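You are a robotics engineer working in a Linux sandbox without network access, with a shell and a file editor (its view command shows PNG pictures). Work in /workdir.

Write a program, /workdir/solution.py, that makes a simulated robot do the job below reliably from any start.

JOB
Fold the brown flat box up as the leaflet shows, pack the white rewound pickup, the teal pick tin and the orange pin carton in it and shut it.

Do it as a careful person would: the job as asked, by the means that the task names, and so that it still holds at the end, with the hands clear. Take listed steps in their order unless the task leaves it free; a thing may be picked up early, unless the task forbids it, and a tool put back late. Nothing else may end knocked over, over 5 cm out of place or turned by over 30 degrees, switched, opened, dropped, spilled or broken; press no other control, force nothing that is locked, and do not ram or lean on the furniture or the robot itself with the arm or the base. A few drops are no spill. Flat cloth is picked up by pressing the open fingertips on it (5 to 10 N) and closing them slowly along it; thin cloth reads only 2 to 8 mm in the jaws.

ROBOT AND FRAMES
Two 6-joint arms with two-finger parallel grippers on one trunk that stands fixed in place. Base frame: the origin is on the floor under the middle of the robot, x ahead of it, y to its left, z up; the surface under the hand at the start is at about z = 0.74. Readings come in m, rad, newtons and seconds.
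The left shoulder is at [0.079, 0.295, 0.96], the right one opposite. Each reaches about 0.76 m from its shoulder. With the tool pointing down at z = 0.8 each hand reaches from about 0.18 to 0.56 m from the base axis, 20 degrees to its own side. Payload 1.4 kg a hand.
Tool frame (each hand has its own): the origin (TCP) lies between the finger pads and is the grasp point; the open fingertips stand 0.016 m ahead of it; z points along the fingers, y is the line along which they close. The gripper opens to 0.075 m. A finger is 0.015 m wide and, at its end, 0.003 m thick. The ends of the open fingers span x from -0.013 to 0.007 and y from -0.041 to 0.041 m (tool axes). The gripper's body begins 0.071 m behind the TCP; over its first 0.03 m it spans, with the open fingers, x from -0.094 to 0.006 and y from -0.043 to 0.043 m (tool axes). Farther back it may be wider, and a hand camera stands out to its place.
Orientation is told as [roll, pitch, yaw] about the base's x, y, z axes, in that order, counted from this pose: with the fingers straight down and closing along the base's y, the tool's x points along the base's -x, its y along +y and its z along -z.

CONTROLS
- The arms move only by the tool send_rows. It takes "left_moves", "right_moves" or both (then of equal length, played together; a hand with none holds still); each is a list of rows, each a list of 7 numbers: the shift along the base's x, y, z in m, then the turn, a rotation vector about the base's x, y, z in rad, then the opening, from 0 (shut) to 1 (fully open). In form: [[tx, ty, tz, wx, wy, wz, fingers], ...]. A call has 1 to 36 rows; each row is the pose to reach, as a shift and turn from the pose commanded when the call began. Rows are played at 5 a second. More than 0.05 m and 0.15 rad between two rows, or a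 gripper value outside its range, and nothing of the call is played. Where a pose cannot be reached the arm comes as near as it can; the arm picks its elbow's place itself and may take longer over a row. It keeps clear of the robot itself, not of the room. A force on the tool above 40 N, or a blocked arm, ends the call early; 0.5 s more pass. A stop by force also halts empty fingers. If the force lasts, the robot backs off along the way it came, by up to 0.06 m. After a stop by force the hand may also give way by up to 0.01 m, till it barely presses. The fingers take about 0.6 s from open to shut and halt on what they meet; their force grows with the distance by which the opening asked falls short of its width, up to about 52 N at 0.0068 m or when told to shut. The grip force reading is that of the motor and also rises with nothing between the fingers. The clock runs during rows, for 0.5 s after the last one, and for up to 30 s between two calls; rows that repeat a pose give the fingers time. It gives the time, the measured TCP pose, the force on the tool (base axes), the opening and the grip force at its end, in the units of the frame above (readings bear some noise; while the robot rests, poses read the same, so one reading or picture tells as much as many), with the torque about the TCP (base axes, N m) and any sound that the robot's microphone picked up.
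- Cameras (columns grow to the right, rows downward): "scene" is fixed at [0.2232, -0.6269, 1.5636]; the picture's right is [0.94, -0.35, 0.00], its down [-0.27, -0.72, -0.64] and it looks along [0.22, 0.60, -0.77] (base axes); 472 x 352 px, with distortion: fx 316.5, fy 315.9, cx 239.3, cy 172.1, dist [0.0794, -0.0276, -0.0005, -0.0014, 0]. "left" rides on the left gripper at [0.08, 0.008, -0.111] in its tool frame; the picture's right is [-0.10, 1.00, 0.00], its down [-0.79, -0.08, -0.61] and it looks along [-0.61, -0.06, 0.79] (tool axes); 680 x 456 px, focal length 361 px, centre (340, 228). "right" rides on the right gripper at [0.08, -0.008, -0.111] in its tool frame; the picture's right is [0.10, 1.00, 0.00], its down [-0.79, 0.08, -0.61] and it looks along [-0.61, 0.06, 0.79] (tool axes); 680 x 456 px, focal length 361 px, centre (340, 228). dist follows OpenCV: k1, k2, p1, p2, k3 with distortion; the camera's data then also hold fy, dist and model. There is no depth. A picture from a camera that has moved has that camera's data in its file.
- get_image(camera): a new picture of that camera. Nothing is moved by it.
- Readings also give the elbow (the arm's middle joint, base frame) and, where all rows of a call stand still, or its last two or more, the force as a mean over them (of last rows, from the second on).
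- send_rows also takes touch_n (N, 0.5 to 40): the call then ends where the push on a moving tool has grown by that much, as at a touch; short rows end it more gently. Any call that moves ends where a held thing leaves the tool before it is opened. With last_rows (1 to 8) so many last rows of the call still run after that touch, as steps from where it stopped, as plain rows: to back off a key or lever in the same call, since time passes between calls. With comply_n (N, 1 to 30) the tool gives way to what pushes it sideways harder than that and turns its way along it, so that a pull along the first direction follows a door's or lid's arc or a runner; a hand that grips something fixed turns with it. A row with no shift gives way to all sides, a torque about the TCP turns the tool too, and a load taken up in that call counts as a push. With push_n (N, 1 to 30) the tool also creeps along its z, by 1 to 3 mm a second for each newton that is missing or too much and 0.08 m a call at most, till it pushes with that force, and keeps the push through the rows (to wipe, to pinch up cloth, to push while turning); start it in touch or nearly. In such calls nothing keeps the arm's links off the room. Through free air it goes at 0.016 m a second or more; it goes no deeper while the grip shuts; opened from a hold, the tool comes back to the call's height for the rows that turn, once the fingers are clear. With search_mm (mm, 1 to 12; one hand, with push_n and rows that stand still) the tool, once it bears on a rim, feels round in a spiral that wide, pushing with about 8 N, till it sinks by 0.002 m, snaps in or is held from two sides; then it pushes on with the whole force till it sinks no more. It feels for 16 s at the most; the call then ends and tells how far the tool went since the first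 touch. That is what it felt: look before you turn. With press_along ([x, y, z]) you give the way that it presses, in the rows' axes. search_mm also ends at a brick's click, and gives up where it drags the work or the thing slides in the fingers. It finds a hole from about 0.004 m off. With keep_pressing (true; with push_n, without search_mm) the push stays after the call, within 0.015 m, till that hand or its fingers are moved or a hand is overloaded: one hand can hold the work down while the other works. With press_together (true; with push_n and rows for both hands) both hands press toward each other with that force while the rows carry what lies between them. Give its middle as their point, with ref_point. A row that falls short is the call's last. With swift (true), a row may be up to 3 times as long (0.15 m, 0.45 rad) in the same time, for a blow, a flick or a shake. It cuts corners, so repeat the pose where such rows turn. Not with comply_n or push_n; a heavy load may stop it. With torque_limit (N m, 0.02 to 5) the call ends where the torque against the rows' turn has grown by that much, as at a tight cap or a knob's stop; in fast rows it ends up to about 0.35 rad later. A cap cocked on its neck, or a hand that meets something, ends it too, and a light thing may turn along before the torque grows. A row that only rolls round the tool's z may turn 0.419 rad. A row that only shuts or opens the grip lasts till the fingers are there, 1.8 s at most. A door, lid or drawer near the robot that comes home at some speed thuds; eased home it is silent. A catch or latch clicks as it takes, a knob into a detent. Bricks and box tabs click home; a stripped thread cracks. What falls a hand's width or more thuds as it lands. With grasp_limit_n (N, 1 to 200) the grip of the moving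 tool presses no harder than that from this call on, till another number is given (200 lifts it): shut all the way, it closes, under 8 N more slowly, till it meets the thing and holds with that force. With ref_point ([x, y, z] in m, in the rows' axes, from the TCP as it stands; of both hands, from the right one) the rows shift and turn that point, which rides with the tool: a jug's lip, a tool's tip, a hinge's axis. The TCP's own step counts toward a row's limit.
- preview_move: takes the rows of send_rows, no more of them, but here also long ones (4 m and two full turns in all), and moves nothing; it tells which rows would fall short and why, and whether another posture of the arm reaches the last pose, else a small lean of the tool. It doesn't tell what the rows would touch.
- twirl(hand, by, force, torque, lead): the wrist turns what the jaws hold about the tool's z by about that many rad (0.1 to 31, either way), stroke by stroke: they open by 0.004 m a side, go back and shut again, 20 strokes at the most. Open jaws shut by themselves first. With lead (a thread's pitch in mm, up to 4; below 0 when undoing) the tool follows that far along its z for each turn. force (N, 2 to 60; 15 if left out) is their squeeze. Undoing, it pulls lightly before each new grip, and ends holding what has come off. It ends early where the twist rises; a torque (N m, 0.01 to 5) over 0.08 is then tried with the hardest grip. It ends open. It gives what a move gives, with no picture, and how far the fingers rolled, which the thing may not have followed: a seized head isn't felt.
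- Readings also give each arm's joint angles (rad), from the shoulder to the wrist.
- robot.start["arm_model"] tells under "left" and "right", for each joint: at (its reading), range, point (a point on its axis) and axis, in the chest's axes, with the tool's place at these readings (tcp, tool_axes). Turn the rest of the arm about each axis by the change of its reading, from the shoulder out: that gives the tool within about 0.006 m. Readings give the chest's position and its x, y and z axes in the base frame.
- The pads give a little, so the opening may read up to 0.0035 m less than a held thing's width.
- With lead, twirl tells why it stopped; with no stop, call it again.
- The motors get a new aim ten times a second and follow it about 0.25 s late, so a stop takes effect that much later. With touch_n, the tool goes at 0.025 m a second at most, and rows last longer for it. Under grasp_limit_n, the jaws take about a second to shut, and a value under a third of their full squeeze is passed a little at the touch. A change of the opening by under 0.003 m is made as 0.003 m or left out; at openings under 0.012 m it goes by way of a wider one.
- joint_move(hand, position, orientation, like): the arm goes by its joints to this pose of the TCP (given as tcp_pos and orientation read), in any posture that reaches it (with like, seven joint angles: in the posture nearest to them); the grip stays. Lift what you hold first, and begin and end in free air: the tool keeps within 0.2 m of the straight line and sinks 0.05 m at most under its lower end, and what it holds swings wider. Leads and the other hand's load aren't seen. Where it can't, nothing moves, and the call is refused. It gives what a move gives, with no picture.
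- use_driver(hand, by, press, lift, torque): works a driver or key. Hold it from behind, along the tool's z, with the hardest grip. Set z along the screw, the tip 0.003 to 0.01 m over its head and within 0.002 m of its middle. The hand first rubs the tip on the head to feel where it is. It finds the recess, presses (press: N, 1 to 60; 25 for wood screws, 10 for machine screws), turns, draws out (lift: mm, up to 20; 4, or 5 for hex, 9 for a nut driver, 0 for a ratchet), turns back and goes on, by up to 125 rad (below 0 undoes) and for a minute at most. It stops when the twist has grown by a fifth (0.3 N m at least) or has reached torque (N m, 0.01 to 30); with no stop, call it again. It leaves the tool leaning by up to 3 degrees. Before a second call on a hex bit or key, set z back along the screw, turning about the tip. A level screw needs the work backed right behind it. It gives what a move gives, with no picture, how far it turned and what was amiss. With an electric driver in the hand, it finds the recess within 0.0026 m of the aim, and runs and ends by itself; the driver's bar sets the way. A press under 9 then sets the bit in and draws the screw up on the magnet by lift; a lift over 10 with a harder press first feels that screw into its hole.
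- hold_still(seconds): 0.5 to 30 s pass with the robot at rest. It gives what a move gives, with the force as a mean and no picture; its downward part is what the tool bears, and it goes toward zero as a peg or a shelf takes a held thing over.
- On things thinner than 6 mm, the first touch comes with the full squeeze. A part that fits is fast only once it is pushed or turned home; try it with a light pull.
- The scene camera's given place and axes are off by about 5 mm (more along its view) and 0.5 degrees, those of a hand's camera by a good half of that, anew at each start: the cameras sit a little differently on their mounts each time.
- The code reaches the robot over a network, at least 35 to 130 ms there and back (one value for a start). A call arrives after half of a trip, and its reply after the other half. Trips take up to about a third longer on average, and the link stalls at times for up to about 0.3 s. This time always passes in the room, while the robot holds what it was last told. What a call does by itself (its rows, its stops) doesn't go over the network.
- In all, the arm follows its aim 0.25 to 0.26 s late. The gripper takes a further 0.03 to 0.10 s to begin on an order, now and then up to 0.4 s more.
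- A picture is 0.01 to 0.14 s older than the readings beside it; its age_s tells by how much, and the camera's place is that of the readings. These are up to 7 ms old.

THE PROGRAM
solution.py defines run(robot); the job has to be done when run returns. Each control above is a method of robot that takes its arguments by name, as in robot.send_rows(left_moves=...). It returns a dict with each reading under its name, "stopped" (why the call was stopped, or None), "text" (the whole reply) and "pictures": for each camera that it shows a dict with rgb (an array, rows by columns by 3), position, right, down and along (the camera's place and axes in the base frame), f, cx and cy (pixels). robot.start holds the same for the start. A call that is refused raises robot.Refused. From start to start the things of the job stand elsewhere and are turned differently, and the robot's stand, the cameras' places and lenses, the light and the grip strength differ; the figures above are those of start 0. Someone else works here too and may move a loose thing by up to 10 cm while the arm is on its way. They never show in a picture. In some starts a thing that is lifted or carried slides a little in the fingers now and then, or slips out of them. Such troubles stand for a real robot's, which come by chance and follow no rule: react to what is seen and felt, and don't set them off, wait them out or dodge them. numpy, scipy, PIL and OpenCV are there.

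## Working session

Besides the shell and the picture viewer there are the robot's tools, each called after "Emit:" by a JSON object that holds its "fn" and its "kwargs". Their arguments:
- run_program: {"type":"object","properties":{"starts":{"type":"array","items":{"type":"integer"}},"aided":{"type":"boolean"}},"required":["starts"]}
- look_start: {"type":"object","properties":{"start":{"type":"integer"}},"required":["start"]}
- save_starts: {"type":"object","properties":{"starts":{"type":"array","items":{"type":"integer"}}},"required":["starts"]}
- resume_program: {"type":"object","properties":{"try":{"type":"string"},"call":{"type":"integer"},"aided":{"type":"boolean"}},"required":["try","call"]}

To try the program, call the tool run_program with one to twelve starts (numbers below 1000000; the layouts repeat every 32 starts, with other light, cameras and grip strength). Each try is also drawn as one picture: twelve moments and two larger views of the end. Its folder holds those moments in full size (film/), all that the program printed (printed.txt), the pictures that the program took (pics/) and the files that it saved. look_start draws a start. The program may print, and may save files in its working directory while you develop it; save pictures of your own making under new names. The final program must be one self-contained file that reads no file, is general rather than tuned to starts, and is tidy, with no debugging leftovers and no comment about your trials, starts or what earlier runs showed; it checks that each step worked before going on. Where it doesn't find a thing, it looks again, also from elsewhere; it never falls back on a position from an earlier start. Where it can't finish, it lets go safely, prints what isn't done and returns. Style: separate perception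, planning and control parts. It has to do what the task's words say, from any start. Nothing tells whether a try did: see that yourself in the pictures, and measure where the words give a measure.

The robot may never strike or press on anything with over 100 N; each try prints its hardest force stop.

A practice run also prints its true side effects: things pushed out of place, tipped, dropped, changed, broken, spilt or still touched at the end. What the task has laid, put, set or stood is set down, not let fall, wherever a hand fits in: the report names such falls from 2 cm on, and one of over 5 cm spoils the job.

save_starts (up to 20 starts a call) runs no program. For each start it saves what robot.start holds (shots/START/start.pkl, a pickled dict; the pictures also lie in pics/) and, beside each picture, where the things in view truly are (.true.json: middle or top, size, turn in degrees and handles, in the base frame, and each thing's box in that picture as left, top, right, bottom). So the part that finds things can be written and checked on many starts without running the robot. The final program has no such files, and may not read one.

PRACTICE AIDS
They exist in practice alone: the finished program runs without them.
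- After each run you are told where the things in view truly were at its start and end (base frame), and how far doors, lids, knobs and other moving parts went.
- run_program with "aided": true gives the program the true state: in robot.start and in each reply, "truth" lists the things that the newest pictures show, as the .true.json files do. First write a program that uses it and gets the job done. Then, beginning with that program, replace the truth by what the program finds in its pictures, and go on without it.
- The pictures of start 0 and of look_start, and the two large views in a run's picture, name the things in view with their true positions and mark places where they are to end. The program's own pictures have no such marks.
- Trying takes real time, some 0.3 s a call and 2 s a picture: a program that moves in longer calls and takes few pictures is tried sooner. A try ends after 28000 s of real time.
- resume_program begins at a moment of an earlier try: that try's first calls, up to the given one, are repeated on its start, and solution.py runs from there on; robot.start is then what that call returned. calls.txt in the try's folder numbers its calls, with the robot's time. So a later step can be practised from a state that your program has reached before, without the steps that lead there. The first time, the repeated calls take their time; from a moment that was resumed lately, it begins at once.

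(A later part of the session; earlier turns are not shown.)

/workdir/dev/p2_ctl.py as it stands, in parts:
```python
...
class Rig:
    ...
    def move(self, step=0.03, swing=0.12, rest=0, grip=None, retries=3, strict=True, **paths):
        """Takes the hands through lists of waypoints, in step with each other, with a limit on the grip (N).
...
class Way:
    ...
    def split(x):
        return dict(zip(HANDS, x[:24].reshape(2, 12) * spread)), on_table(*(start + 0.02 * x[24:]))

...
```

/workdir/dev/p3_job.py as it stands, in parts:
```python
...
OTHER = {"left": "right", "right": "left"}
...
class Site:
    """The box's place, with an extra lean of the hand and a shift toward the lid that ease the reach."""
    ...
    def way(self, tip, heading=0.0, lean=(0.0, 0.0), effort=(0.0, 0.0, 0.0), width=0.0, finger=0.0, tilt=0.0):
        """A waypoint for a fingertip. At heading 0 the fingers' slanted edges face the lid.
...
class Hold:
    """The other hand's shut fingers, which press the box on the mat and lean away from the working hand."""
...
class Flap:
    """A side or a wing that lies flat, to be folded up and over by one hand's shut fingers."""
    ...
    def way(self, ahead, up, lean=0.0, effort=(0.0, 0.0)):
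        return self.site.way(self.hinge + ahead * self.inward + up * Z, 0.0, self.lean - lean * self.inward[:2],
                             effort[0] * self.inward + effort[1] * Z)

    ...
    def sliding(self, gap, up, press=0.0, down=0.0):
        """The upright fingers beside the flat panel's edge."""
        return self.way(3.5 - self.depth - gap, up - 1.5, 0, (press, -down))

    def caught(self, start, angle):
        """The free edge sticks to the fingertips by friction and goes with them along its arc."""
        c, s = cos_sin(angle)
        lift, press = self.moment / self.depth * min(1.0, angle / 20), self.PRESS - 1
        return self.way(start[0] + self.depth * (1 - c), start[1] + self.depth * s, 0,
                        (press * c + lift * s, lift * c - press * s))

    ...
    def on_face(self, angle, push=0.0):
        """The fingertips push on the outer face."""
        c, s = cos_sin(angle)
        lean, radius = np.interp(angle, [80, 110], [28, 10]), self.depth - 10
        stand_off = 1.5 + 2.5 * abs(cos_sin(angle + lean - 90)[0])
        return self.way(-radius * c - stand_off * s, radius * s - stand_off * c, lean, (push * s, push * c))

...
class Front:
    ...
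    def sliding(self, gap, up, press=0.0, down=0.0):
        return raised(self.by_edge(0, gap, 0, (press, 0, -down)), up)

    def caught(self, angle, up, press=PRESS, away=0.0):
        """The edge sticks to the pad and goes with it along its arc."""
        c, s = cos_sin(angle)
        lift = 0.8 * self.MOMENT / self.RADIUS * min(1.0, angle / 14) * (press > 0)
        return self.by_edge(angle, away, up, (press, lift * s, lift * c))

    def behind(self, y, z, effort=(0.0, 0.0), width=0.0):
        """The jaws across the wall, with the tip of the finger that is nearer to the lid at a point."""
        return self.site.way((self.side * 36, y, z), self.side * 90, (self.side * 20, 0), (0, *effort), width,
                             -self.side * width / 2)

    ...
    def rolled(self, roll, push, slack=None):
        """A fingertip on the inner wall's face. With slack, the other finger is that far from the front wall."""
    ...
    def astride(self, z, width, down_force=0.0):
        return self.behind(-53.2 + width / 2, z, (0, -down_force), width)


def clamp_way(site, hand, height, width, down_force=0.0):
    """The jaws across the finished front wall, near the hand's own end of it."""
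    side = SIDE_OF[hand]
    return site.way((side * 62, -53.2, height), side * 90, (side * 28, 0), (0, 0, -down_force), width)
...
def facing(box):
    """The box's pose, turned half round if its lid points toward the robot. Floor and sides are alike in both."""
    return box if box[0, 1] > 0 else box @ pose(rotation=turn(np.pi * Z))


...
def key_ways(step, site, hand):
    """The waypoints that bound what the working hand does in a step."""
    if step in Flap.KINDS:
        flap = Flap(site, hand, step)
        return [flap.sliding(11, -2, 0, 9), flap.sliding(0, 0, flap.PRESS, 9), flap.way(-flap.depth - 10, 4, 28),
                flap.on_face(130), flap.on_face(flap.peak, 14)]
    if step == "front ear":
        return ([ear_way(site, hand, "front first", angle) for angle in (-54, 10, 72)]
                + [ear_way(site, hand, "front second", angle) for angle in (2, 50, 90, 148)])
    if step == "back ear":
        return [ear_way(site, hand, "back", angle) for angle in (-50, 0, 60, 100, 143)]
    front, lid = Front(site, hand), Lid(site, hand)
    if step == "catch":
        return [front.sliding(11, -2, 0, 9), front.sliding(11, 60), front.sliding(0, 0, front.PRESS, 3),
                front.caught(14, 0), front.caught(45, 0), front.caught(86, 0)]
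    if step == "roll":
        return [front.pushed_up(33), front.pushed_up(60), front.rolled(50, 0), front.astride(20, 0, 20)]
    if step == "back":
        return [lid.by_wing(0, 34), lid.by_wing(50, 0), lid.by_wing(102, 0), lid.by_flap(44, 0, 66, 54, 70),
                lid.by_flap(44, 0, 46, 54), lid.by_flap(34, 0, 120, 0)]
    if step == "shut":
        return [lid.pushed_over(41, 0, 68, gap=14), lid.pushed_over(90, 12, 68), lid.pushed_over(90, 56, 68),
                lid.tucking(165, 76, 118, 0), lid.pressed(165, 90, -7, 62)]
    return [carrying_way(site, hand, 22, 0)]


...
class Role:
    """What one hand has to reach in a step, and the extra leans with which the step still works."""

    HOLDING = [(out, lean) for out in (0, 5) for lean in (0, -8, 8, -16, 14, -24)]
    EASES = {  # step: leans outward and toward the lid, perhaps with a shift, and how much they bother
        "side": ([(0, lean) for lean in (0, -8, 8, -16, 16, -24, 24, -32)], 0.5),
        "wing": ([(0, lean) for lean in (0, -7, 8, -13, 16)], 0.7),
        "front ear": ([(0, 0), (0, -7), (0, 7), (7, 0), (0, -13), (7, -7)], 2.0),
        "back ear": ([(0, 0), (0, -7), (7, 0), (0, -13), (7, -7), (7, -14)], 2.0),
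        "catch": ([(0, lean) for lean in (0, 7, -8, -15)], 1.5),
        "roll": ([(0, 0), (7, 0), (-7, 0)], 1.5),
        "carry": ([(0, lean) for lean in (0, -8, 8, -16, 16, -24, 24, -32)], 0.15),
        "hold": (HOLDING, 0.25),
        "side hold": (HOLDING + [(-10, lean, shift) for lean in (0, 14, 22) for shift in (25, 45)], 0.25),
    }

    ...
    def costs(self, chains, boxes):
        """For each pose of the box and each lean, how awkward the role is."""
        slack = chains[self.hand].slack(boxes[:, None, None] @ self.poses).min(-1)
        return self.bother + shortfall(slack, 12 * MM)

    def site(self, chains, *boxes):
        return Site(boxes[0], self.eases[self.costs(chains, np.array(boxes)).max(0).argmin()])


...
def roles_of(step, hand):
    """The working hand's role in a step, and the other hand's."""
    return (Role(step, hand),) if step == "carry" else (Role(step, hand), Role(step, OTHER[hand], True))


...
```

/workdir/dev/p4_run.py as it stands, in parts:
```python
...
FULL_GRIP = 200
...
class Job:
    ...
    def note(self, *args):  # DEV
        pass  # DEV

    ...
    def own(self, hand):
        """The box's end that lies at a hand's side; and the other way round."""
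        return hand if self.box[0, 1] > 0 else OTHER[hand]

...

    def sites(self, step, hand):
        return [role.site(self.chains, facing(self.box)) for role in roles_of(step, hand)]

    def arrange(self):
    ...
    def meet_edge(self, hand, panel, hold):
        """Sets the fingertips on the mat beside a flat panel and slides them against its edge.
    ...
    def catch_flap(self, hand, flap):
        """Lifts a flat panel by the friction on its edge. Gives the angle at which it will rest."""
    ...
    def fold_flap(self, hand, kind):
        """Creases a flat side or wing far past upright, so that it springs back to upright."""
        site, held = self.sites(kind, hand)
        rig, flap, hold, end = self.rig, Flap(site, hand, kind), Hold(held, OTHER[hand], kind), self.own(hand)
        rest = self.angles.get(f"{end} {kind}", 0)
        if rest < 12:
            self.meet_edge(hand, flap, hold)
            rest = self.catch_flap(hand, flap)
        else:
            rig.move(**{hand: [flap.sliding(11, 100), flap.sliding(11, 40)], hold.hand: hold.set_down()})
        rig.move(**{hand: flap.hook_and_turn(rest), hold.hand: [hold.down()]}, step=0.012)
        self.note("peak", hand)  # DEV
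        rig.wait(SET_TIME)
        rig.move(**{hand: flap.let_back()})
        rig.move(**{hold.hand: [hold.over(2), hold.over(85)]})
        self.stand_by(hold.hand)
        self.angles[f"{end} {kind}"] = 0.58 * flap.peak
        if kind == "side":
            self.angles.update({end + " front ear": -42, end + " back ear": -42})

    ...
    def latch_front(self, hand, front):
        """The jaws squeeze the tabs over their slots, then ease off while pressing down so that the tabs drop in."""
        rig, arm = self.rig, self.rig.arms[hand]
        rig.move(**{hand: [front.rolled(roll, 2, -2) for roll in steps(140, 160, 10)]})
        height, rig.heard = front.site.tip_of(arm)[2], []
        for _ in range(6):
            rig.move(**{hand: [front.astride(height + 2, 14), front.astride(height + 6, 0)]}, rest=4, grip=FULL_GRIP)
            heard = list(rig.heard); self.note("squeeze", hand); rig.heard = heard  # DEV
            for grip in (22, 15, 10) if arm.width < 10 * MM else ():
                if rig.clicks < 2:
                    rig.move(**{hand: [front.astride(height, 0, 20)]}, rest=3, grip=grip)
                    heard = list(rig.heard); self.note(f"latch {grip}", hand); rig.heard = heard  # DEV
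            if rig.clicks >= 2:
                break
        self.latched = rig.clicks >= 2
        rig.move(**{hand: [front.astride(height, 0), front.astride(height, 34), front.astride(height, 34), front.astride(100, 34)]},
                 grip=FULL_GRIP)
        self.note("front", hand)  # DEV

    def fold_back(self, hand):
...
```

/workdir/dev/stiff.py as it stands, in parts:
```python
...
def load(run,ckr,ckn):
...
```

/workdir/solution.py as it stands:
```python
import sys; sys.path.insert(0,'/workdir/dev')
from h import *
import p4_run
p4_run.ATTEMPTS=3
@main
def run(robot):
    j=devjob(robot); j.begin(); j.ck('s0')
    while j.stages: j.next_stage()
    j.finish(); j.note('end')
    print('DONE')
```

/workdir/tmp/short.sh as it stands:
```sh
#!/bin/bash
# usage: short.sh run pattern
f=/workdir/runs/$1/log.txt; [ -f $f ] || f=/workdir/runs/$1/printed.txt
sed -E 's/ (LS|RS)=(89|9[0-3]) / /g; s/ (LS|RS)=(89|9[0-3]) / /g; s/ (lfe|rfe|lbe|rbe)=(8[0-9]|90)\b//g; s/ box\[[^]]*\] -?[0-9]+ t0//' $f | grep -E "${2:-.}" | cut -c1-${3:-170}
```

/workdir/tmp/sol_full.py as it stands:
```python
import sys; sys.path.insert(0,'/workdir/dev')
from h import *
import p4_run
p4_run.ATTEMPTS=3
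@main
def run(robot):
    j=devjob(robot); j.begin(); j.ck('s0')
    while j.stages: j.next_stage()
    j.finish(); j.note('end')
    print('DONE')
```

```bash
cd /workdir; python3 - <<'EOF'
p='dev/p3_job.py'; s=open(p).read()
s=s.replace('''    if step in Flap.KINDS:
        flap = Flap(site, hand, step)
        return [flap.sliding(11, -2, 0, 9), flap.sliding(0, 0, flap.PRESS, 9), flap.way(-flap.depth - 10, 4, 28),
                flap.on_face(130), flap.on_face(flap.peak, 14)]
''','''    if step.endswith(" edge"):
        flap = Flap(site, hand, step.split()[0])
        return [flap.sliding(11, -2, 0, 9), flap.sliding(0, 0, flap.PRESS, 9), flap.caught((3.5 - flap.depth, -1.5), 45)]
    if step in Flap.KINDS:
        flap = Flap(site, hand, step)
        return [flap.sliding(11, 25), flap.way(-flap.depth - 10, 4, 28), flap.on_face(130), flap.on_face(flap.peak, 14)]
''')
s=s.replace('''        "wing": ([(0, lean) for lean in (0, -7, 8, -13, 16)], 0.7),
''','''        "side edge": ([(0, lean) for lean in (0, -8, -16, -24, -32)], 0.4),
        "wing": ([(0, lean) for lean in (0, -7, 8, -13, 16)], 0.5),
        "wing edge": ([(0, lean) for lean in (0, -7, 8, -13, 16)], 0.5),
''')
s=s.replace('''    """The working hand's role in a step, and the other hand's."""
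    return (Role(step, hand),) if step == "carry" else (Role(step, hand), Role(step, OTHER[hand], True))
''','''    """The working hand's role in a step and the other hand's; for a flat panel also that of catching its edge."""
    roles = [Role(step, hand)] + ([] if step == "carry" else [Role(step, OTHER[hand], True)])
    return roles + ([Role(step + " edge", hand)] if step in Flap.KINDS else [])
''')
open(p,'w').write(s)
p='dev/p4_run.py'; s=open(p).read()
s=s.replace('''        site, held = self.sites(kind, hand)
        rig, flap, hold, end = self.rig, Flap(site, hand, kind), Hold(held, OTHER[hand], kind), self.own(hand)
        rest = self.angles.get(f"{end} {kind}", 0)
        if rest < 12:
            self.meet_edge(hand, flap, hold)
            rest = self.catch_flap(hand, flap)
''','''        site, held, at_edge = self.sites(kind, hand)
        rig, flap, hold, end = self.rig, Flap(site, hand, kind), Hold(held, OTHER[hand], kind), self.own(hand)
        rest = self.angles.get(f"{end} {kind}", 0)
        if rest < 12:
            flat = Flap(at_edge, hand, kind)
            self.meet_edge(hand, flat, hold)
            rest = self.catch_flap(hand, flat)
            flap.site = Site(flat.site.box, site.ease)
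            rig.move(**{hand: [flat.sliding(11, 0.6 * flat.depth)]}, step=0.012)
''')
s=s.replace('''    def sites(self, step, hand):
        return [role''','''    def sites(self, step, hand):
        print("  eases", step, [(role.site(self.chains, facing(self.box)).ease.tolist(), round(role.costs(self.chains, facing(self.box)[None]).min(), 1)) for role in roles_of(step, hand)])  # DEV
        return [role''')
open(p,'w').write(s)
EOF
cat dev/fake.py; cat dev/t_8.py; cat dev/plot.py
```

```text
"""offline robot that tracks its aims perfectly; checks reach and clearances"""
from synth import *
import p4_run
class FakeRig(Rig):
    def __init__(s,start):
        s.arms={h:Arm(start,h) for h in HANDS}; s.heard=[]; s.t=0; s.worst={}; s.reply={'stopped':None}; s.job=None
        for a in s.arms.values(): a.aim=a.tool
    def wait(s,seconds=.5): s.t+=seconds
    def look(s,c): return None
    def settle(s): pass
    def send(s,orders,grip):
        n=len(next(iter(orders.values()))); s.t+=n*.2+.7; j=s.job
        if grip==22: s.heard=['click click']
        if j: lay=j.layout; bp=box_points(j.angles,4); tree=cKDTree(apply(j.box,bp))
        for i in range(n):
            for h,o in orders.items():
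                a=s.arms[h]; told,way=o[i]
                if np.linalg.norm(told[:3,3]-a.told[:3,3])>.05: s.worst['ROW']=-1
                if np.linalg.norm(turn_vector(told[:3,:3]@a.told[:3,:3].T))>.15: s.worst['TURN']=-1
                a.joints=a.order_for(way.pose,way.effort,a.joints)[1]; a.told=told; a.aim=way.pose; a.grip=way.width/OPENING; a.effort=way.effort; a.width=way.width if grip!=18 else s.job.w
                s.low(h[0]+'sl',a.chain.slack(way.pose)*1000+8)
                if j:
                    P=hand_points(a.width); s.low(h[0]+'room',lay.room(way.pose[None],P)[0]*1000+6)
                    s.low(h[0]+'body',tree.query(apply(way.pose,P[P[:,2]<-.045]),distance_upper_bound=.03)[0].min()*1000)
            P={h:apply(a.aim,hand_points(a.grip*OPENING)) for h,a in s.arms.items()}
            s.low('hands',cKDTree(P['left']).query(P['right'],distance_upper_bound=.03)[0].min()*1000)
        return None,n-1
    def low(s,k,v): s.worst[k]=min(s.worst.get(k,99),v)
def fakejob(k):
    st=pickle.load(open(f'/workdir/shots/{k}/start.pkl','rb')); lay,B=synth(k)
    class J(p4_run.Job):
        def __init__(s): s.rig=FakeRig(st); s.chains=lay.chains; s.box=B; s.angles={}; s.lines=[]; s.table=lay.table; s.items={n:tpose(L[k][f]) for n,f in FULL.items()}; s.packed={}; s.latched=False; s.tries=Counter(); s.stages=[]
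        def survey(s): s.rig.move(**{h:[parked(h)] for h in HANDS}); s.rig.worst={}; s.rig.t=40; s.rig.job=s
        def inspect(s,hand,step,doubts=None): s.rig.fly({hand:box_view(s.chains[hand],hand,s.box,p4_run.VIEWS[step])}); s.note('view '+step,hand)
        def spot_in_box(s,name,shot): s.packed[name]=inverse(s.box)@s.items.pop(name)
        def plan_packing(s,name): r=super().plan_packing(name); s.w=r[2]; return r
        def touch_mat(s,site,hand): return site,0.
        def withdraw(s): raise GiveUp('setback '+s.out.getvalue().splitlines()[-1])
        def spot(s,*a): return True
        def ck(s,n): s.note(n); s.lines.append('\n   '+n) if s.lines and s.lines[-1][0]!='\n' else 0
        def carry(s,goal,hand): s.lines.append(f'>{hand[0]}{fmt(goal)}'); super().carry(goal,hand)
        def note(s,tag,*h):
            bad={k:round(v) for k,v in s.rig.worst.items() if v<8}; s.rig.worst={}
            if tag in('picked','over','lifted','turned','down') or tag[:5]=='drawn': bad={k:v for k,v in bad.items() if k[1:] not in('room','body')}
            if bad: s.lines.append(f'{tag}/{h[0][0] if h else ""}{bad}'.replace("'",''))
    return J()
if __name__=='__main__':
    import io,contextlib
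    p4_run.sight=lambda *a:[]
    for k in map(int,sys.argv[1:]):
        j=fakejob(k)
        j.out=io.StringIO()
        with contextlib.redirect_stdout(j.out):
            try:
                j.begin()
                while j.stages: j.next_stage()
            except GiveUp as e: j.lines.append(f'GIVEUP {e} at {j.stages[0]}')
        print(k,round(j.rig.t),' '.join(l for l in j.lines if l[0]!='\n'),flush=True)
from plot import *
import p4_run
d=pickle.load(open('../runs/078_start40/ck_s0.pkl','rb')); st=d['extra']['state']; lay=Layout(st['chains'],st['table'],st['items']); B=d['extra']['B']
lay2,B2=synth(8); lay3,B3=synth(20)
cv2.imwrite('../tmp/m.png',np.hstack([draw(lay,st['items'],[B]),draw(lay2,st['items'],[B2]),draw(lay3,{n:tpose(L[20][f]) for n,f in FULL.items()},[B3])]))
ang={'left side':92,'right side':92}
for name,l in (('real8',lay),('syn20',lay3)):
  outline=lowest_of(box_points(ang,10),16*MM)
  places=np.array(list(product(np.arange(.27,.42,.01),np.arange(-.06,.2,.02),np.arange(-150,-29,10)*DEG))); boxes=np.array([on_table(*p) for p in places])
  ly=l.lying_costs(boxes,outline); ok=ly<12; boxes=boxes[ok]; ly=ly[ok]; print(name,ok.sum())
  for steps,hands in [(("front ear","back ear"),("left",)),(("front ear","back ear"),("right",)),(("catch",),HANDS),(("roll",),HANDS),(("wing",),("left",)),(("wing",),("right",)),(("back",),HANDS),(("shut",),HANDS)]:
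    c=np.min([l.step_costs(boxes,steps,h) for h in hands],0)+ly; i=c.argmin(); print('  ',steps,hands,round(c[i],1),round(ly[i],1),fmt(boxes[i]))
from synth import *
def draw(lay,items,boxes,angles={},sc=2):
    im=np.full((225,300,3),200,np.uint8); im[lay.table.taken]=(90,90,160); im[lay.table.ground[...,0]<lay.table.edge]=(120,120,120); im[lay.table.ground[...,0]<.157]=(60,60,60)
    im=cv2.resize(im,None,fx=sc,fy=sc,interpolation=cv2.INTER_NEAREST)
    px=lambda P:np.int32(((P[:,:2]-Table.CORNER)/Table.CELL*sc)[:,::-1])
    for n,p in items.items(): cv2.fillPoly(im,[cv2.convexHull(px(apply(p,ITEMS[n].surface())))],(0,140,255))
    fr=panel_frames({k:v*DEG for k,v in angles.items()})
    for i,B in enumerate(boxes):
        col=[(0,0,200),(0,150,0),(200,0,0),(150,0,150),(0,150,150)][i%5]
        for n,p in PANELS.items(): cv2.polylines(im,[px(apply(B@fr[n],np.c_[p.outline,p.outline[:,0]*0]))],True,col,1)
    return im[::-1,::-1]
if __name__=='__main__':
    ims=[]
    for k in map(int,sys.argv[1:]):
        lay,B=synth(k); ims.append(draw(lay,{n:tpose(L[k][f]) for n,f in FULL.items()},[B])); print(k,lay.table.edge)
    cv2.imwrite('../tmp/m.png',np.hstack(ims))
```

```bash
cd /workdir; python3 - <<'EOF'
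import pickle
log=pickle.load(open('runs/080_start32/log.pkl','rb'))
for t in log[-1][2]['truth'][:30]: print(str(t)[:210])
EOF
tmp/short.sh 080_start32 "squeeze|latch|front:|setback|fit back|wing held" 200; tmp/short.sh 080_start35 "squeeze|latch|front:|end" 200
```

```text
{'name': 'brown flat box', 'centre': [0.394, 0.066, 0.741], 'size': [0.193, 0.113, 0.003], 'yaw': -88.0, 'tilt': 0, 'foot_top_z': [0.74, 0.743]}
{'name': 'white rewound pickup', 'centre': [0.395, 0.128, 0.752], 'size': [0.072, 0.024, 0.018], 'yaw': 2.0, 'tilt': 0, 'foot_top_z': [0.743, 0.76]}
{'name': 'brown flat box inside', 'top': [0.396, 0.066, 0.743], 'size': [0.166, 0.076], 'yaw': -88.0}
{'name': 'teal pick tin', 'centre': [0.403, 0.02, 0.751], 'size': [0.048, 0.048, 0.016], 'yaw': -35.0, 'tilt': 0, 'foot_top_z': [0.743, 0.759]}
{'name': 'orange pin carton', 'centre': [0.401, 0.077, 0.751], 'size': [0.05, 0.034, 0.017], 'yaw': -178.0, 'tilt': 0, 'foot_top_z': [0.743, 0.76]}
{'name': 'rectifier valve', 'centre': [0.458, -0.281, 0.794], 'size': [0.033, 0.033, 0.093], 'yaw': -55.0, 'tilt': 0, 'foot_top_z': [0.747, 0.84]}
{'name': 'small valve', 'centre': [0.458, -0.229, 0.778], 'size': [0.021, 0.021, 0.053], 'yaw': -90.0, 'tilt': 0, 'foot_top_z': [0.752, 0.804]}
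{'name': 'black amplifier knob', 'centre': [0.4, -0.43, 0.749], 'size': [0.026, 0.026, 0.018], 'yaw': -105.0, 'tilt': 0, 'foot_top_z': [0.74, 0.758]}
{'name': 'brown flat box left side', 'centre': [0.391, 0.162, 0.763], 'moves': 'turns', 'axis': [1.0, 0.04, 0.0], 'pivot': [0.391, 0.162, 0.741], 'now': 90.0, 'shut_open': [90.0, 0.0]}
{'name': 'brown flat box left front ear', 'centre': [0.338, 0.133, 0.763], 'handles': [[0.339, 0.112, 0.754]], 'moves': 'turns', 'axis': [0.0, 0.0, 1.0], 'pivot': [0.337, 0.16, 0.764], 'now': 89.5, 'shut_open':
{'name': 'brown flat box left lid wing', 'centre': [0.396, 0.156, 0.766], 'handles': [[0.387, 0.154, 0.754]], 'moves': 'turns', 'axis': [-1.0, -0.04, -0.06], 'pivot': [0.398, 0.158, 0.781], 'now': 98.7, 'shut_o
{'name': 'power valve', 'centre': [0.52, -0.281, 0.788], 'size': [0.032, 0.032, 0.081], 'yaw': -70.0, 'tilt': 0, 'foot_top_z': [0.747, 0.828]}
{'name': 'small valve', 'centre': [0.52, -0.229, 0.778], 'size': [0.021, 0.021, 0.053], 'yaw': -90.0, 'tilt': 0, 'foot_top_z': [0.752, 0.804]}
{'name': 'brown flat box left back ear', 'centre': [0.445, 0.14, 0.763], 'handles': [[0.446, 0.122, 0.754]], 'moves': 'turns', 'axis': [0.0, 0.0, -1.0], 'pivot': [0.444, 0.164, 0.764], 'now': 89.4, 'shut_open':
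{'name': 'brown flat box wall top', 'centre': [0.34, 0.064, 0.785], 'moves': 'turns', 'axis': [-0.04, 1.0, 0.0], 'pivot': [0.337, 0.064, 0.784], 'now': 89.8, 'shut_open': [90.0, 0.0]}
{'name': 'valve block', 'centre': [0.52, -0.255, 0.749], 'size': [0.104, 0.186, 0.018], 'yaw': -90.0, 'tilt': 0, 'foot_top_z': [0.74, 0.758]}
[131] 394s squeeze: FW=89 top=74 IW=98 BW=3 box[395, 65, 744] -83 t3 |l tip[-35.1, -48.2, 26.3] P[-0.1, -1.4, 0.7] w12
[132] 396s squeeze: FW=90 top=71 IW=109 BW=-1 box[395, 65, 744] -83 t1 |l tip[-35.6, -51.3, 25.5] P[0.1, -0.7, 0.4] w8
[133] 398s latch 22: FW=90 top=82 IW=99 |l tip[-41.6, -57.4, 14.9] P[-0.2, -0.2, -14.1] w9 ['heard: click, click']
[134] 401s front: FW=89 top=82 IW=97 |l tip[-35.4, -53.5, 99.5] P[0.1, -0.0, 0.1] w34 ['heard: click, click']
  [173] fit back l n242 s0.91 d[0.5, -1.5, -0.5] -0.3 
[178] 530s wing held: FW=90 top=82 IW=98 lw=98 |l tip[-89.1, 164.0, 17.4] P[0.6, 0.9, -2.2] w3
  [184] fit back l n200 s0.90 d[-0.7, 2.1, 0.4] -0.8 BW?=42/46 lw=111/99
  [193] fit back l n166 s0.69 d[-2.1, -14.0, 1.2] -5.0 BW?=6/39 lid?=25/1 flap?=58/67 lw=110/99
  [196] fit back l n163 s0.64 d[2.0, -0.3, -0.3] 0.2 BW?=5/39 lid?=30/1 flap?=53/67 lw=118/99
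[197] 622s setback: FW=90 top=90 IW=89 BW=39 flap=67 lw=99 |l tip[-106.0, 71.6, 185.7] P[0.0, 0.0, 0.0] w0 |r tip[62.2, -51.8, 47.5] P[0.0, 0.0, 0.0] w30 STOP stopped in row 16 (right hand): the force
  [204] fit back l n224 s0.89 d[-1.8, 17.2, -0.8] 5.8 BW?=29/39 lid?=12/0 flap?=63/67 lw=109/99
  [207] fit back l n228 s0.95 d[-1.0, 1.2, -0.5] 0.3 BW?=35/39 lid?=5/0 flap?=65/67 lw=121/99
[154] 460s squeeze: FW=90 top=70 IW=108 BW=1 box[375, -3, 744] -99 t1 |l tip[-37.2, -51.4, 23.2] P[0.2, -0.2, 0.1] w9
[155] 462s latch 22: FW=90 top=81 IW=99 |l tip[-40.7, -56.9, 11.8] P[-0.7, -0.7, -11.9] w9 ['heard: click, click']
[156] 466s front: FW=89 top=81 IW=98 |l tip[-35.8, -52.0, 98.8] P[-0.0, -0.2, 0.9] w34 ['heard: click, click']
[283] 785s end: rw=98
```

```bash
cd /workdir; python3 - <<'EOF'
p='dev/p3_job.py'; s=open(p).read()
s=s.replace('''        return self.behind(-53.2 + width / 2, z, (0, -down_force), width)
''','''        return self.behind(-53.2 + width / 2, z, (0, -down_force), width)

    def on_top(self, z, down_force=0.0):
        """The shut fingertips aslant across the finished wall's top."""
        return self.site.way((self.side * 30, -52, z), self.side * 50, (self.side * 8, 0), (0, 0, -down_force))
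''')
s=s.replace("front.rolled(50, 0), front.astride(20, 0, 20)]","front.rolled(50, 0), front.astride(20, 0, 20),\n                front.on_top(46, 22)]")
open(p,'w').write(s)
p='dev/p4_run.py'; s=open(p).read()
s=s.replace('''        rig.move(**{hand: [front.astride(height, 0), front.astride(height, 34), front.astride(height, 34), front.astride(100, 34)]},
                 grip=FULL_GRIP)
        self.note("front", hand)  # DEV
''','''        rig.move(**{hand: [front.astride(height, 0), front.astride(height, 34), front.astride(height, 34), front.astride(70, 34)]},
                 grip=FULL_GRIP)
        self.note("front", hand)  # DEV
        if self.latched:
            rig.move(**{hand: [front.on_top(z) for z in (70, 70, 55, 45)] + [front.on_top(46, 22)]}, rest=2)
            self.note("seating", hand)  # DEV
            rig.move(**{hand: [front.on_top(46)]})
        rig.move(**{hand: [front.on_top(100)]})
        self.note("seated", hand)  # DEV
''')
open(p,'w').write(s)
EOF
sed -i 's/p4_run.ATTEMPTS=3/p4_run.ATTEMPTS=4/' tmp/sol_full.py; cp tmp/sol_full.py solution.py; cd dev; (OMP_NUM_THREADS=1 timeout 400 python3 fake.py 20 12 13 15 | cut -c1-700) & OMP_NUM_THREADS=1 timeout 400 python3 fake.py 24 16 27 28 | cut -c1-700; wait
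```

```text
24 612 >l(347,115,-94) touch/r{lbody: 8} >l(353,55,-90) back/l{rbody: 7} back/r{lbody: 7} touch/l{lbody: 8} push/l{lbody: 6} bite/l{lbody: 6} up/l{lbody: 6} rolled/l{rbody: 7, hands: 3} r130/l{hands: 1} peak/l{lbody: 0} flap/l{lbody: 1} upright/l{lbody: 4}
16 576 touch/r{lbody: 8} back/l{rbody: 7} front first/r{lbody: 5} back/r{lbody: 7} rolled/l{rbody: 7, hands: 3} r130/l{hands: 1} push/l{lbody: 1} bite/l{lbody: 2} caught 41 41/l{lbody: 2} peak/l{lbody: 3} view wing/l{lbody: 3} touch/r{lbody: 1} push/r{lbody: 1} peak/r{lbody: 1} view wing/r{lbody: 1} peak/r{rbody: 0} flap/r{rbody: 1} upright/r{rbody: 4}
27 592 >l(393,-56,-90) touch/r{lbody: 8} back/l{rbody: 7} back/r{lbody: 7} touch/l{lbody: 8} push/l{lbody: 6} bite/l{lbody: 6} up/l{lbody: 6} rolled/l{rbody: 7, hands: 3} r130/l{hands: 1} peak/r{rbody: 0} flap/r{rbody: 1} upright/l{lbody: 4}
28 583 touch/r{lbody: 8} back/l{rbody: 7} back/r{lbody: 7} touch/r{rbody: 8} push/r{rbody: 6} bite/r{rbody: 6} up/r{rbody: 6} rolled/l{rbody: 7, hands: 3} r130/l{hands: 1} push/r{rbody: 6} bite/r{rbody: 6} caught 41 41/r{rbody: 6} peak/l{lbody: 0} flap/l{lbody: 1} upright/l{lbody: 4}
20 652 >r(340,98,-73) touch/l{rbody: 8} >l(347,98,-86) front second/l{lsl: 1} back/l{rbody: 7} back/r{lbody: 7} >l(360,98,-50) rolled/r{lbody: 7, hands: 3} r130/r{hands: 1} touch/l{rbody: 1} push/l{rbody: 1} peak/l{rbody: 1} view wing/l{rbody: 1} >l(347,104,-90) peak/l{lbody: 0} flap/l{lbody: 1} upright/l{lbody: 4}
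12 595 >l(380,34,-86) touch/r{lbody: 8} back/l{rbody: 7} back/r{lbody: 7} touch/r{rbody: 8} push/r{rbody: 6} bite/r{rbody: 6} up/r{rbody: 6} rolled/l{rbody: 7, hands: 3} r130/l{hands: 1} peak/l{lbody: 0} flap/l{lbody: 1} upright/l{lbody: 4}
13 591 >r(393,56,-90) touch/l{rbody: 8} back/l{rbody: 7} back/r{lbody: 7} touch/l{lbody: 8} push/l{lbody: 6} bite/l{lbody: 6} up/l{lbody: 6} rolled/l{rbody: 7, hands: 3} r130/l{hands: 1} peak/l{lbody: 0} flap/l{lbody: 1} upright/l{lbody: 4}
15 596 >l(414,57,-86) touch/r{lbody: 8} back/l{rbody: 7} back/r{lbody: 7} rolled/l{rbody: 7, hands: 3} r130/l{hands: 1} push/r{rbody: 6} bite/r{rbody: 6} caught 41 41/r{rbody: 6} peak/l{lbody: 0} flap/l{lbody: 1} upright/l{lbody: 4}
```

Emit:
{"fn": "run_program", "kwargs": {"starts": [46,52,34,39,43,44,45,47,48,49,50,56], "aided": true}}

```text
start 46: the program ran to its end; ended at 808 s after 289 calls; force stops 0; side effects: none; picture: runs/081_start46/film.png
truly, at the start (base frame, m): brown flat box middle [0.489, -0.052, 0.741], turned 83.0 degrees; white rewound pickup middle [0.452, 0.113, 0.749], turned 16.0 degrees; brown flat box inside top [0.487, -0.052, 0.743], turned 83.0 degrees; teal pick tin middle [0.526, -0.282, 0.748], turned -173.0 degrees; orange pin carton middle [0.336, -0.343, 0.748], turned -140.0 degrees; brown flat box right lid wing middle [0.348, 0.072, 0.741], turned to 0.0 degrees (shut 90.0, open 0.0); brown flat box lid flap middle [0.27, -0.027, 0.741], turned to 0.0 degrees (shut 90.0, open 0.0); brown flat box lid middle [0.338, -0.035, 0.741], turned to -0.0 degrees (shut 90.0, open 0.0); brown flat box left lid wing middle [0.324, -0.141, 0.741], turned to 0.0 degrees (shut 90.0, open 0.0); brown flat box left back ear middle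 [0.398, -0.16, 0.741], turned to 0.0 degrees (shut 90.0, open 0.0); brown flat box right back ear middle [0.425, 0.074, 0.741], turned to 0.0 degrees (shut 90.0, open 0.0); brown flat box back wall middle [0.411, -0.043, 0.741], turned to -0.0 degrees (shut 90.0, open 0.0); brown flat box left side middle [0.475, -0.169, 0.741], turned to 0.0 degrees (shut 90.0, open 0.0); small valve middle [0.408, -0.429, 0.778], turned -90.0 degrees; brown flat box right side middle [0.502, 0.065, 0.741], turned to 0.0 degrees (shut 90.0, open 0.0); small valve middle [0.47, -0.429, 0.778], turned -90.0 degrees
truly, at the end (base frame, m): brown flat box inside top [0.389, -0.037, 0.743], turned -100.0 degrees; white power lead middle [0.316, 0.3, 0.742]; small valve middle [0.408, -0.429, 0.778], turned -90.0 degrees; yellow patch plug middle [0.417, 0.386, 0.747], turned 90.0 degrees; white power plug middle [0.427, 0.324, 0.745], turned 90.0 degrees; white power plug middle [0.427, 0.276, 0.745], turned 90.0 degrees; rectifier valve middle [0.408, -0.481, 0.794], turned -55.0 degrees; small valve middle [0.47, -0.429, 0.778], turned -90.0 degrees; brown flat box right side middle [0.371, -0.132, 0.763], turned to 90.1 degrees (shut 90.0, open 0.0); brown flat box right lid wing middle [0.377, -0.126, 0.767], turned to 98.7 degrees (shut 90.0, open 0.0); power valve middle [0.47, -0.481, 0.788], turned -70.0 degrees; brown flat box right front ear middle [0.323, -0.096, 0.763], turned to 89.5 degrees (shut 90.0, open 0.0); valve block middle [0.47, -0.455, 0.749], turned -90.0 degrees; small valve middle [0.532, -0.429, 0.778], turned -90.0 degrees; black amplifier knob middle [0.35, -0.57, 0.749], turned -130.0 degrees; power valve middle [0.532, -0.481, 0.788], turned -120.0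 degrees
truly, parts that move: brown flat box right lid wing turns from 90 (shut) to 0 (open) degrees: 0 at the start, 0 to 172 on the way, 98.7 at the end; brown flat box lid flap turns from 90 (shut) to 0 (open) degrees: 0 at the start, 0 to 120 on the way, 84.7 at the end; brown flat box lid turns from 90 (shut) to 0 (open) degrees: -0 at the start, -0.8 to 94.8 on the way, 94.8 at the end; brown flat box left lid wing turns from 90 (shut) to 0 (open) degrees: 0 at the start, 0 to 172 on the way, 100.9 at the end; brown flat box left back ear turns from 90 (shut) to 0 (open) degrees: 0 at the start, -76.2 to 147.2 on the way, 89.3 at the end; brown flat box right back ear turns from 90 (shut) to 0 (open) degrees: 0 at the start, -76.1 to 146.6 on the way, 89.4 at the end; brown flat box back wall turns from 90 (shut) to 0 (open) degrees: -0 at the start, -0.4 to 90.6 on the way, 87.2 at the end; brown flat box left side turns from 90 (shut) to 0 (open) degrees: 0 at the start, 0 to 160 on the way, 89.9 at the end
DONE

start 52: the program ran to its end; ended at 368 s after 127 calls; force stops 0; side effects: none; picture: runs/081_start52/film.png
truly, at the start (base frame, m): brown flat box middle [0.273, 0.091, 0.741], turned -68.0 degrees; white rewound pickup middle [0.426, 0.359, 0.749], turned -171.0 degrees; brown flat box inside top [0.275, 0.092, 0.743], turned -68.0 degrees; teal pick tin middle [0.465, -0.054, 0.748], turned -21.0 degrees; orange pin carton middle [0.431, -0.145, 0.748], turned -61.0 degrees; rectifier valve middle [0.308, -0.281, 0.794], turned -55.0 degrees; black amplifier knob middle [0.25, -0.43, 0.749], turned -105.0 degrees; black amplifier knob middle [0.25, -0.37, 0.749], turned -130.0 degrees; valve amplifier middle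 [0.4, -0.49, 0.796], turned -90.0 degrees; power valve middle [0.37, -0.281, 0.788], turned -70.0 degrees; brown flat box left back ear middle [0.301, 0.229, 0.741], turned to 0.0 degrees (shut 90.0, open 0.0); power valve middle [0.432, -0.281, 0.788], turned -120.0 degrees; small valve middle [0.308, -0.229, 0.778], turned -90.0 degrees; brown flat box left lid wing middle [0.375, 0.248, 0.741], turned to 0.0 degrees (shut 90.0, open 0.0); small valve middle [0.37, -0.229, 0.778], turned -90.0 degrees; brown flat box left side middle [0.229, 0.201, 0.741], turned to 0.0 degrees (shut 90.0, open 0.0)
truly, at the end (base frame, m): brown flat box middle [0.358, 0.104, 0.742], turned -83.0 degrees; white rewound pickup middle [0.426, 0.359, 0.749], turned -171.0 degrees; brown flat box inside top [0.359, 0.105, 0.743], turned -83.0 degrees; teal pick tin middle [0.465, -0.054, 0.748], turned -21.0 degrees; orange pin carton middle [0.431, -0.145, 0.748], turned -61.0 degrees; brown flat box right front ear middle [0.299, -0.018, 0.764], turned to -41.4 degrees (shut 90.0, open 0.0); brown flat box right side middle [0.369, 0.009, 0.764], turned to 89.8 degrees (shut 90.0, open 0.0); brown flat box left side middle [0.346, 0.199, 0.764], turned to 92.2 degrees (shut 90.0, open 0.0); brown flat box left front ear middle [0.268, 0.184, 0.764], turned to 12.9 degrees (shut 90.0, open 0.0); brown flat box right back ear middle [0.442, 0.001, 0.763], turned to -41.5 degrees (shut 90.0, open 0.0); brown flat box left back ear middle [0.415, 0.224, 0.763], turned to -40.7 degrees (shut 90.0, open 0.0); small valve middle [0.37, -0.229, 0.778], turned -90.0 degrees; small valve middle [0.308, -0.229, 0.778], turned -90.0 degrees; small valve middle [0.432, -0.229, 0.778], turned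 -90.0 degrees; valve block middle [0.37, -0.255, 0.749], turned -90.0 degrees; rectifier valve middle [0.308, -0.281, 0.794], turned -55.0 degrees
truly, parts that move: brown flat box left back ear turns from 90 (shut) to 0 (open) degrees: 0 at the start, -75.4 to 0.2 on the way, -40.7 at the end; brown flat box left lid wing turns from 90 (shut) to 0 (open) degrees: 0 at the start, 0 to 0.1 on the way, 0.1 at the end; brown flat box left side turns from 90 (shut) to 0 (open) degrees: 0 at the start, 0 to 159.7 on the way, 92.2 at the end; brown flat box back wall turns from 90 (shut) to 0 (open) degrees: -0 at the start, -0.1 to 0.8 on the way, 0.2 at the end; brown flat box front wall turns from 90 (shut) to 0 (open) degrees: -0 at the start, -2.5 to 0.1 on the way, -1.2 at the end; brown flat box lid turns from 90 (shut) to 0 (open) degrees: -0 at the start, -0 to 0.1 on the way, 0.1 at the end; brown flat box wall top turns from 90 (shut) to 0 (open) degrees: -0 at the start, -0 to 0.8 on the way, 0.8 at the end; brown flat box right side turns from 90 (shut) to 0 (open) degrees: 0 at the start, 0 to 160.3 on the way, 89.8 at the end
GIVEUP the step 'ears' fails

start 34: the program ran to its end; ended at 829 s after 299 calls; force stops 0; side effects: none; picture: runs/081_start34/film.png
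truly, at the start (base frame, m): brown flat box middle [0.487, 0.061, 0.741], turned -58.0 degrees; white rewound pickup middle [0.493, 0.268, 0.749], turned 23.0 degrees; brown flat box inside top [0.488, 0.062, 0.743], turned -58.0 degrees; teal pick tin middle [0.634, -0.083, 0.748], turned -106.0 degrees; orange pin carton middle [0.503, -0.204, 0.748], turned 25.0 degrees; brown flat box inner wall middle [0.379, -0.007, 0.741], turned to -0.0 degrees (shut 90.0, open 0.0); brown flat box wall top middle [0.399, 0.006, 0.741], turned to -0.0 degrees (shut 90.0, open 0.0); brown flat box front wall middle [0.42, 0.019, 0.741], turned to -0.0 degrees (shut 90.0, open 0.0); brown flat box right front ear middle [0.482, -0.081, 0.741], turned to -0.0 degrees (shut 90.0, open 0.0); white power lead middle [0.366, 0.45, 0.742]; small valve middle [0.458, -0.279, 0.778], turned -90.0 degrees; yellow patch lead middle [0.356, 0.56, 0.743]; brown flat box left front ear middle [0.356, 0.118, 0.741], turned to -0.0 degrees (shut 90.0, open 0.0); rectifier valve middle [0.458, -0.331, 0.794], turned -55.0 degrees; brown flat box right side middle [0.55, -0.038, 0.741], turned to 0.0 degrees (shut 90.0, open 0.0); small valve middle [0.52, -0.279, 0.778], turned -90.0 degrees
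truly, at the end (base frame, m): brown flat box inside top [0.397, 0.05, 0.743], turned -81.0 degrees; rectifier valve middle [0.458, -0.331, 0.794], turned -55.0 degrees; small valve middle [0.458, -0.279, 0.778], turned -90.0 degrees; black amplifier knob middle [0.4, -0.42, 0.749], turned -130.0 degrees; white power lead middle [0.366, 0.45, 0.742]; brown flat box left side middle [0.381, 0.146, 0.763], turned to 90.0 degrees (shut 90.0, open 0.0); brown flat box left lid wing middle [0.387, 0.14, 0.766], turned to 98.5 degrees (shut 90.0, open 0.0); power valve middle [0.52, -0.331, 0.788], turned -70.0 degrees; black amplifier knob middle [0.4, -0.48, 0.749], turned -105.0 degrees; small valve middle [0.52, -0.279, 0.778], turned -90.0 degrees; white power plug middle [0.477, 0.426, 0.745], turned 90.0 degrees; valve block middle [0.52, -0.305, 0.749], turned -90.0 degrees; white power plug middle [0.477, 0.474, 0.745], turned 90.0 degrees; brown flat box wall top middle [0.342, 0.042, 0.785], turned to 88.9 degrees (shut 90.0, open 0.0); yellow patch lead middle [0.356, 0.56, 0.743]; power valve middle [0.582, -0.331, 0.788], turned -120.0 degrees
truly, parts that move: brown flat box inner wall turns from 90 (shut) to 0 (open) degrees: -0 at the start, -2.5 to 109.2 on the way, 90.2 at the end; brown flat box wall top turns from 90 (shut) to 0 (open) degrees: -0 at the start, -1.8 to 98.3 on the way, 88.9 at the end; brown flat box front wall turns from 90 (shut) to 0 (open) degrees: -0 at the start, -0.4 to 90.6 on the way, 89.3 at the end; brown flat box right front ear turns from 90 (shut) to 0 (open) degrees: -0 at the start, -77.3 to 147.6 on the way, 89.6 at the end; brown flat box left front ear turns from 90 (shut) to 0 (open) degrees: -0 at the start,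 -77 to 146.5 on the way, 89.5 at the end; brown flat box right side turns from 90 (shut) to 0 (open) degrees: 0 at the start, 0 to 160.3 on the way, 91 at the end; brown flat box left side turns from 90 (shut) to 0 (open) degrees: 0 at the start, 0 to 160.3 on the way, 90 at the end; brown flat box left back ear turns from 90 (shut) to 0 (open) degrees: 0 at the start, -77 to 149.4 on the way, 89.4 at the end
DONE

start 39: the program ran to its end; ended at 737 s after 265 calls; force stops 0; side effects: none; picture: runs/081_start39/film.png
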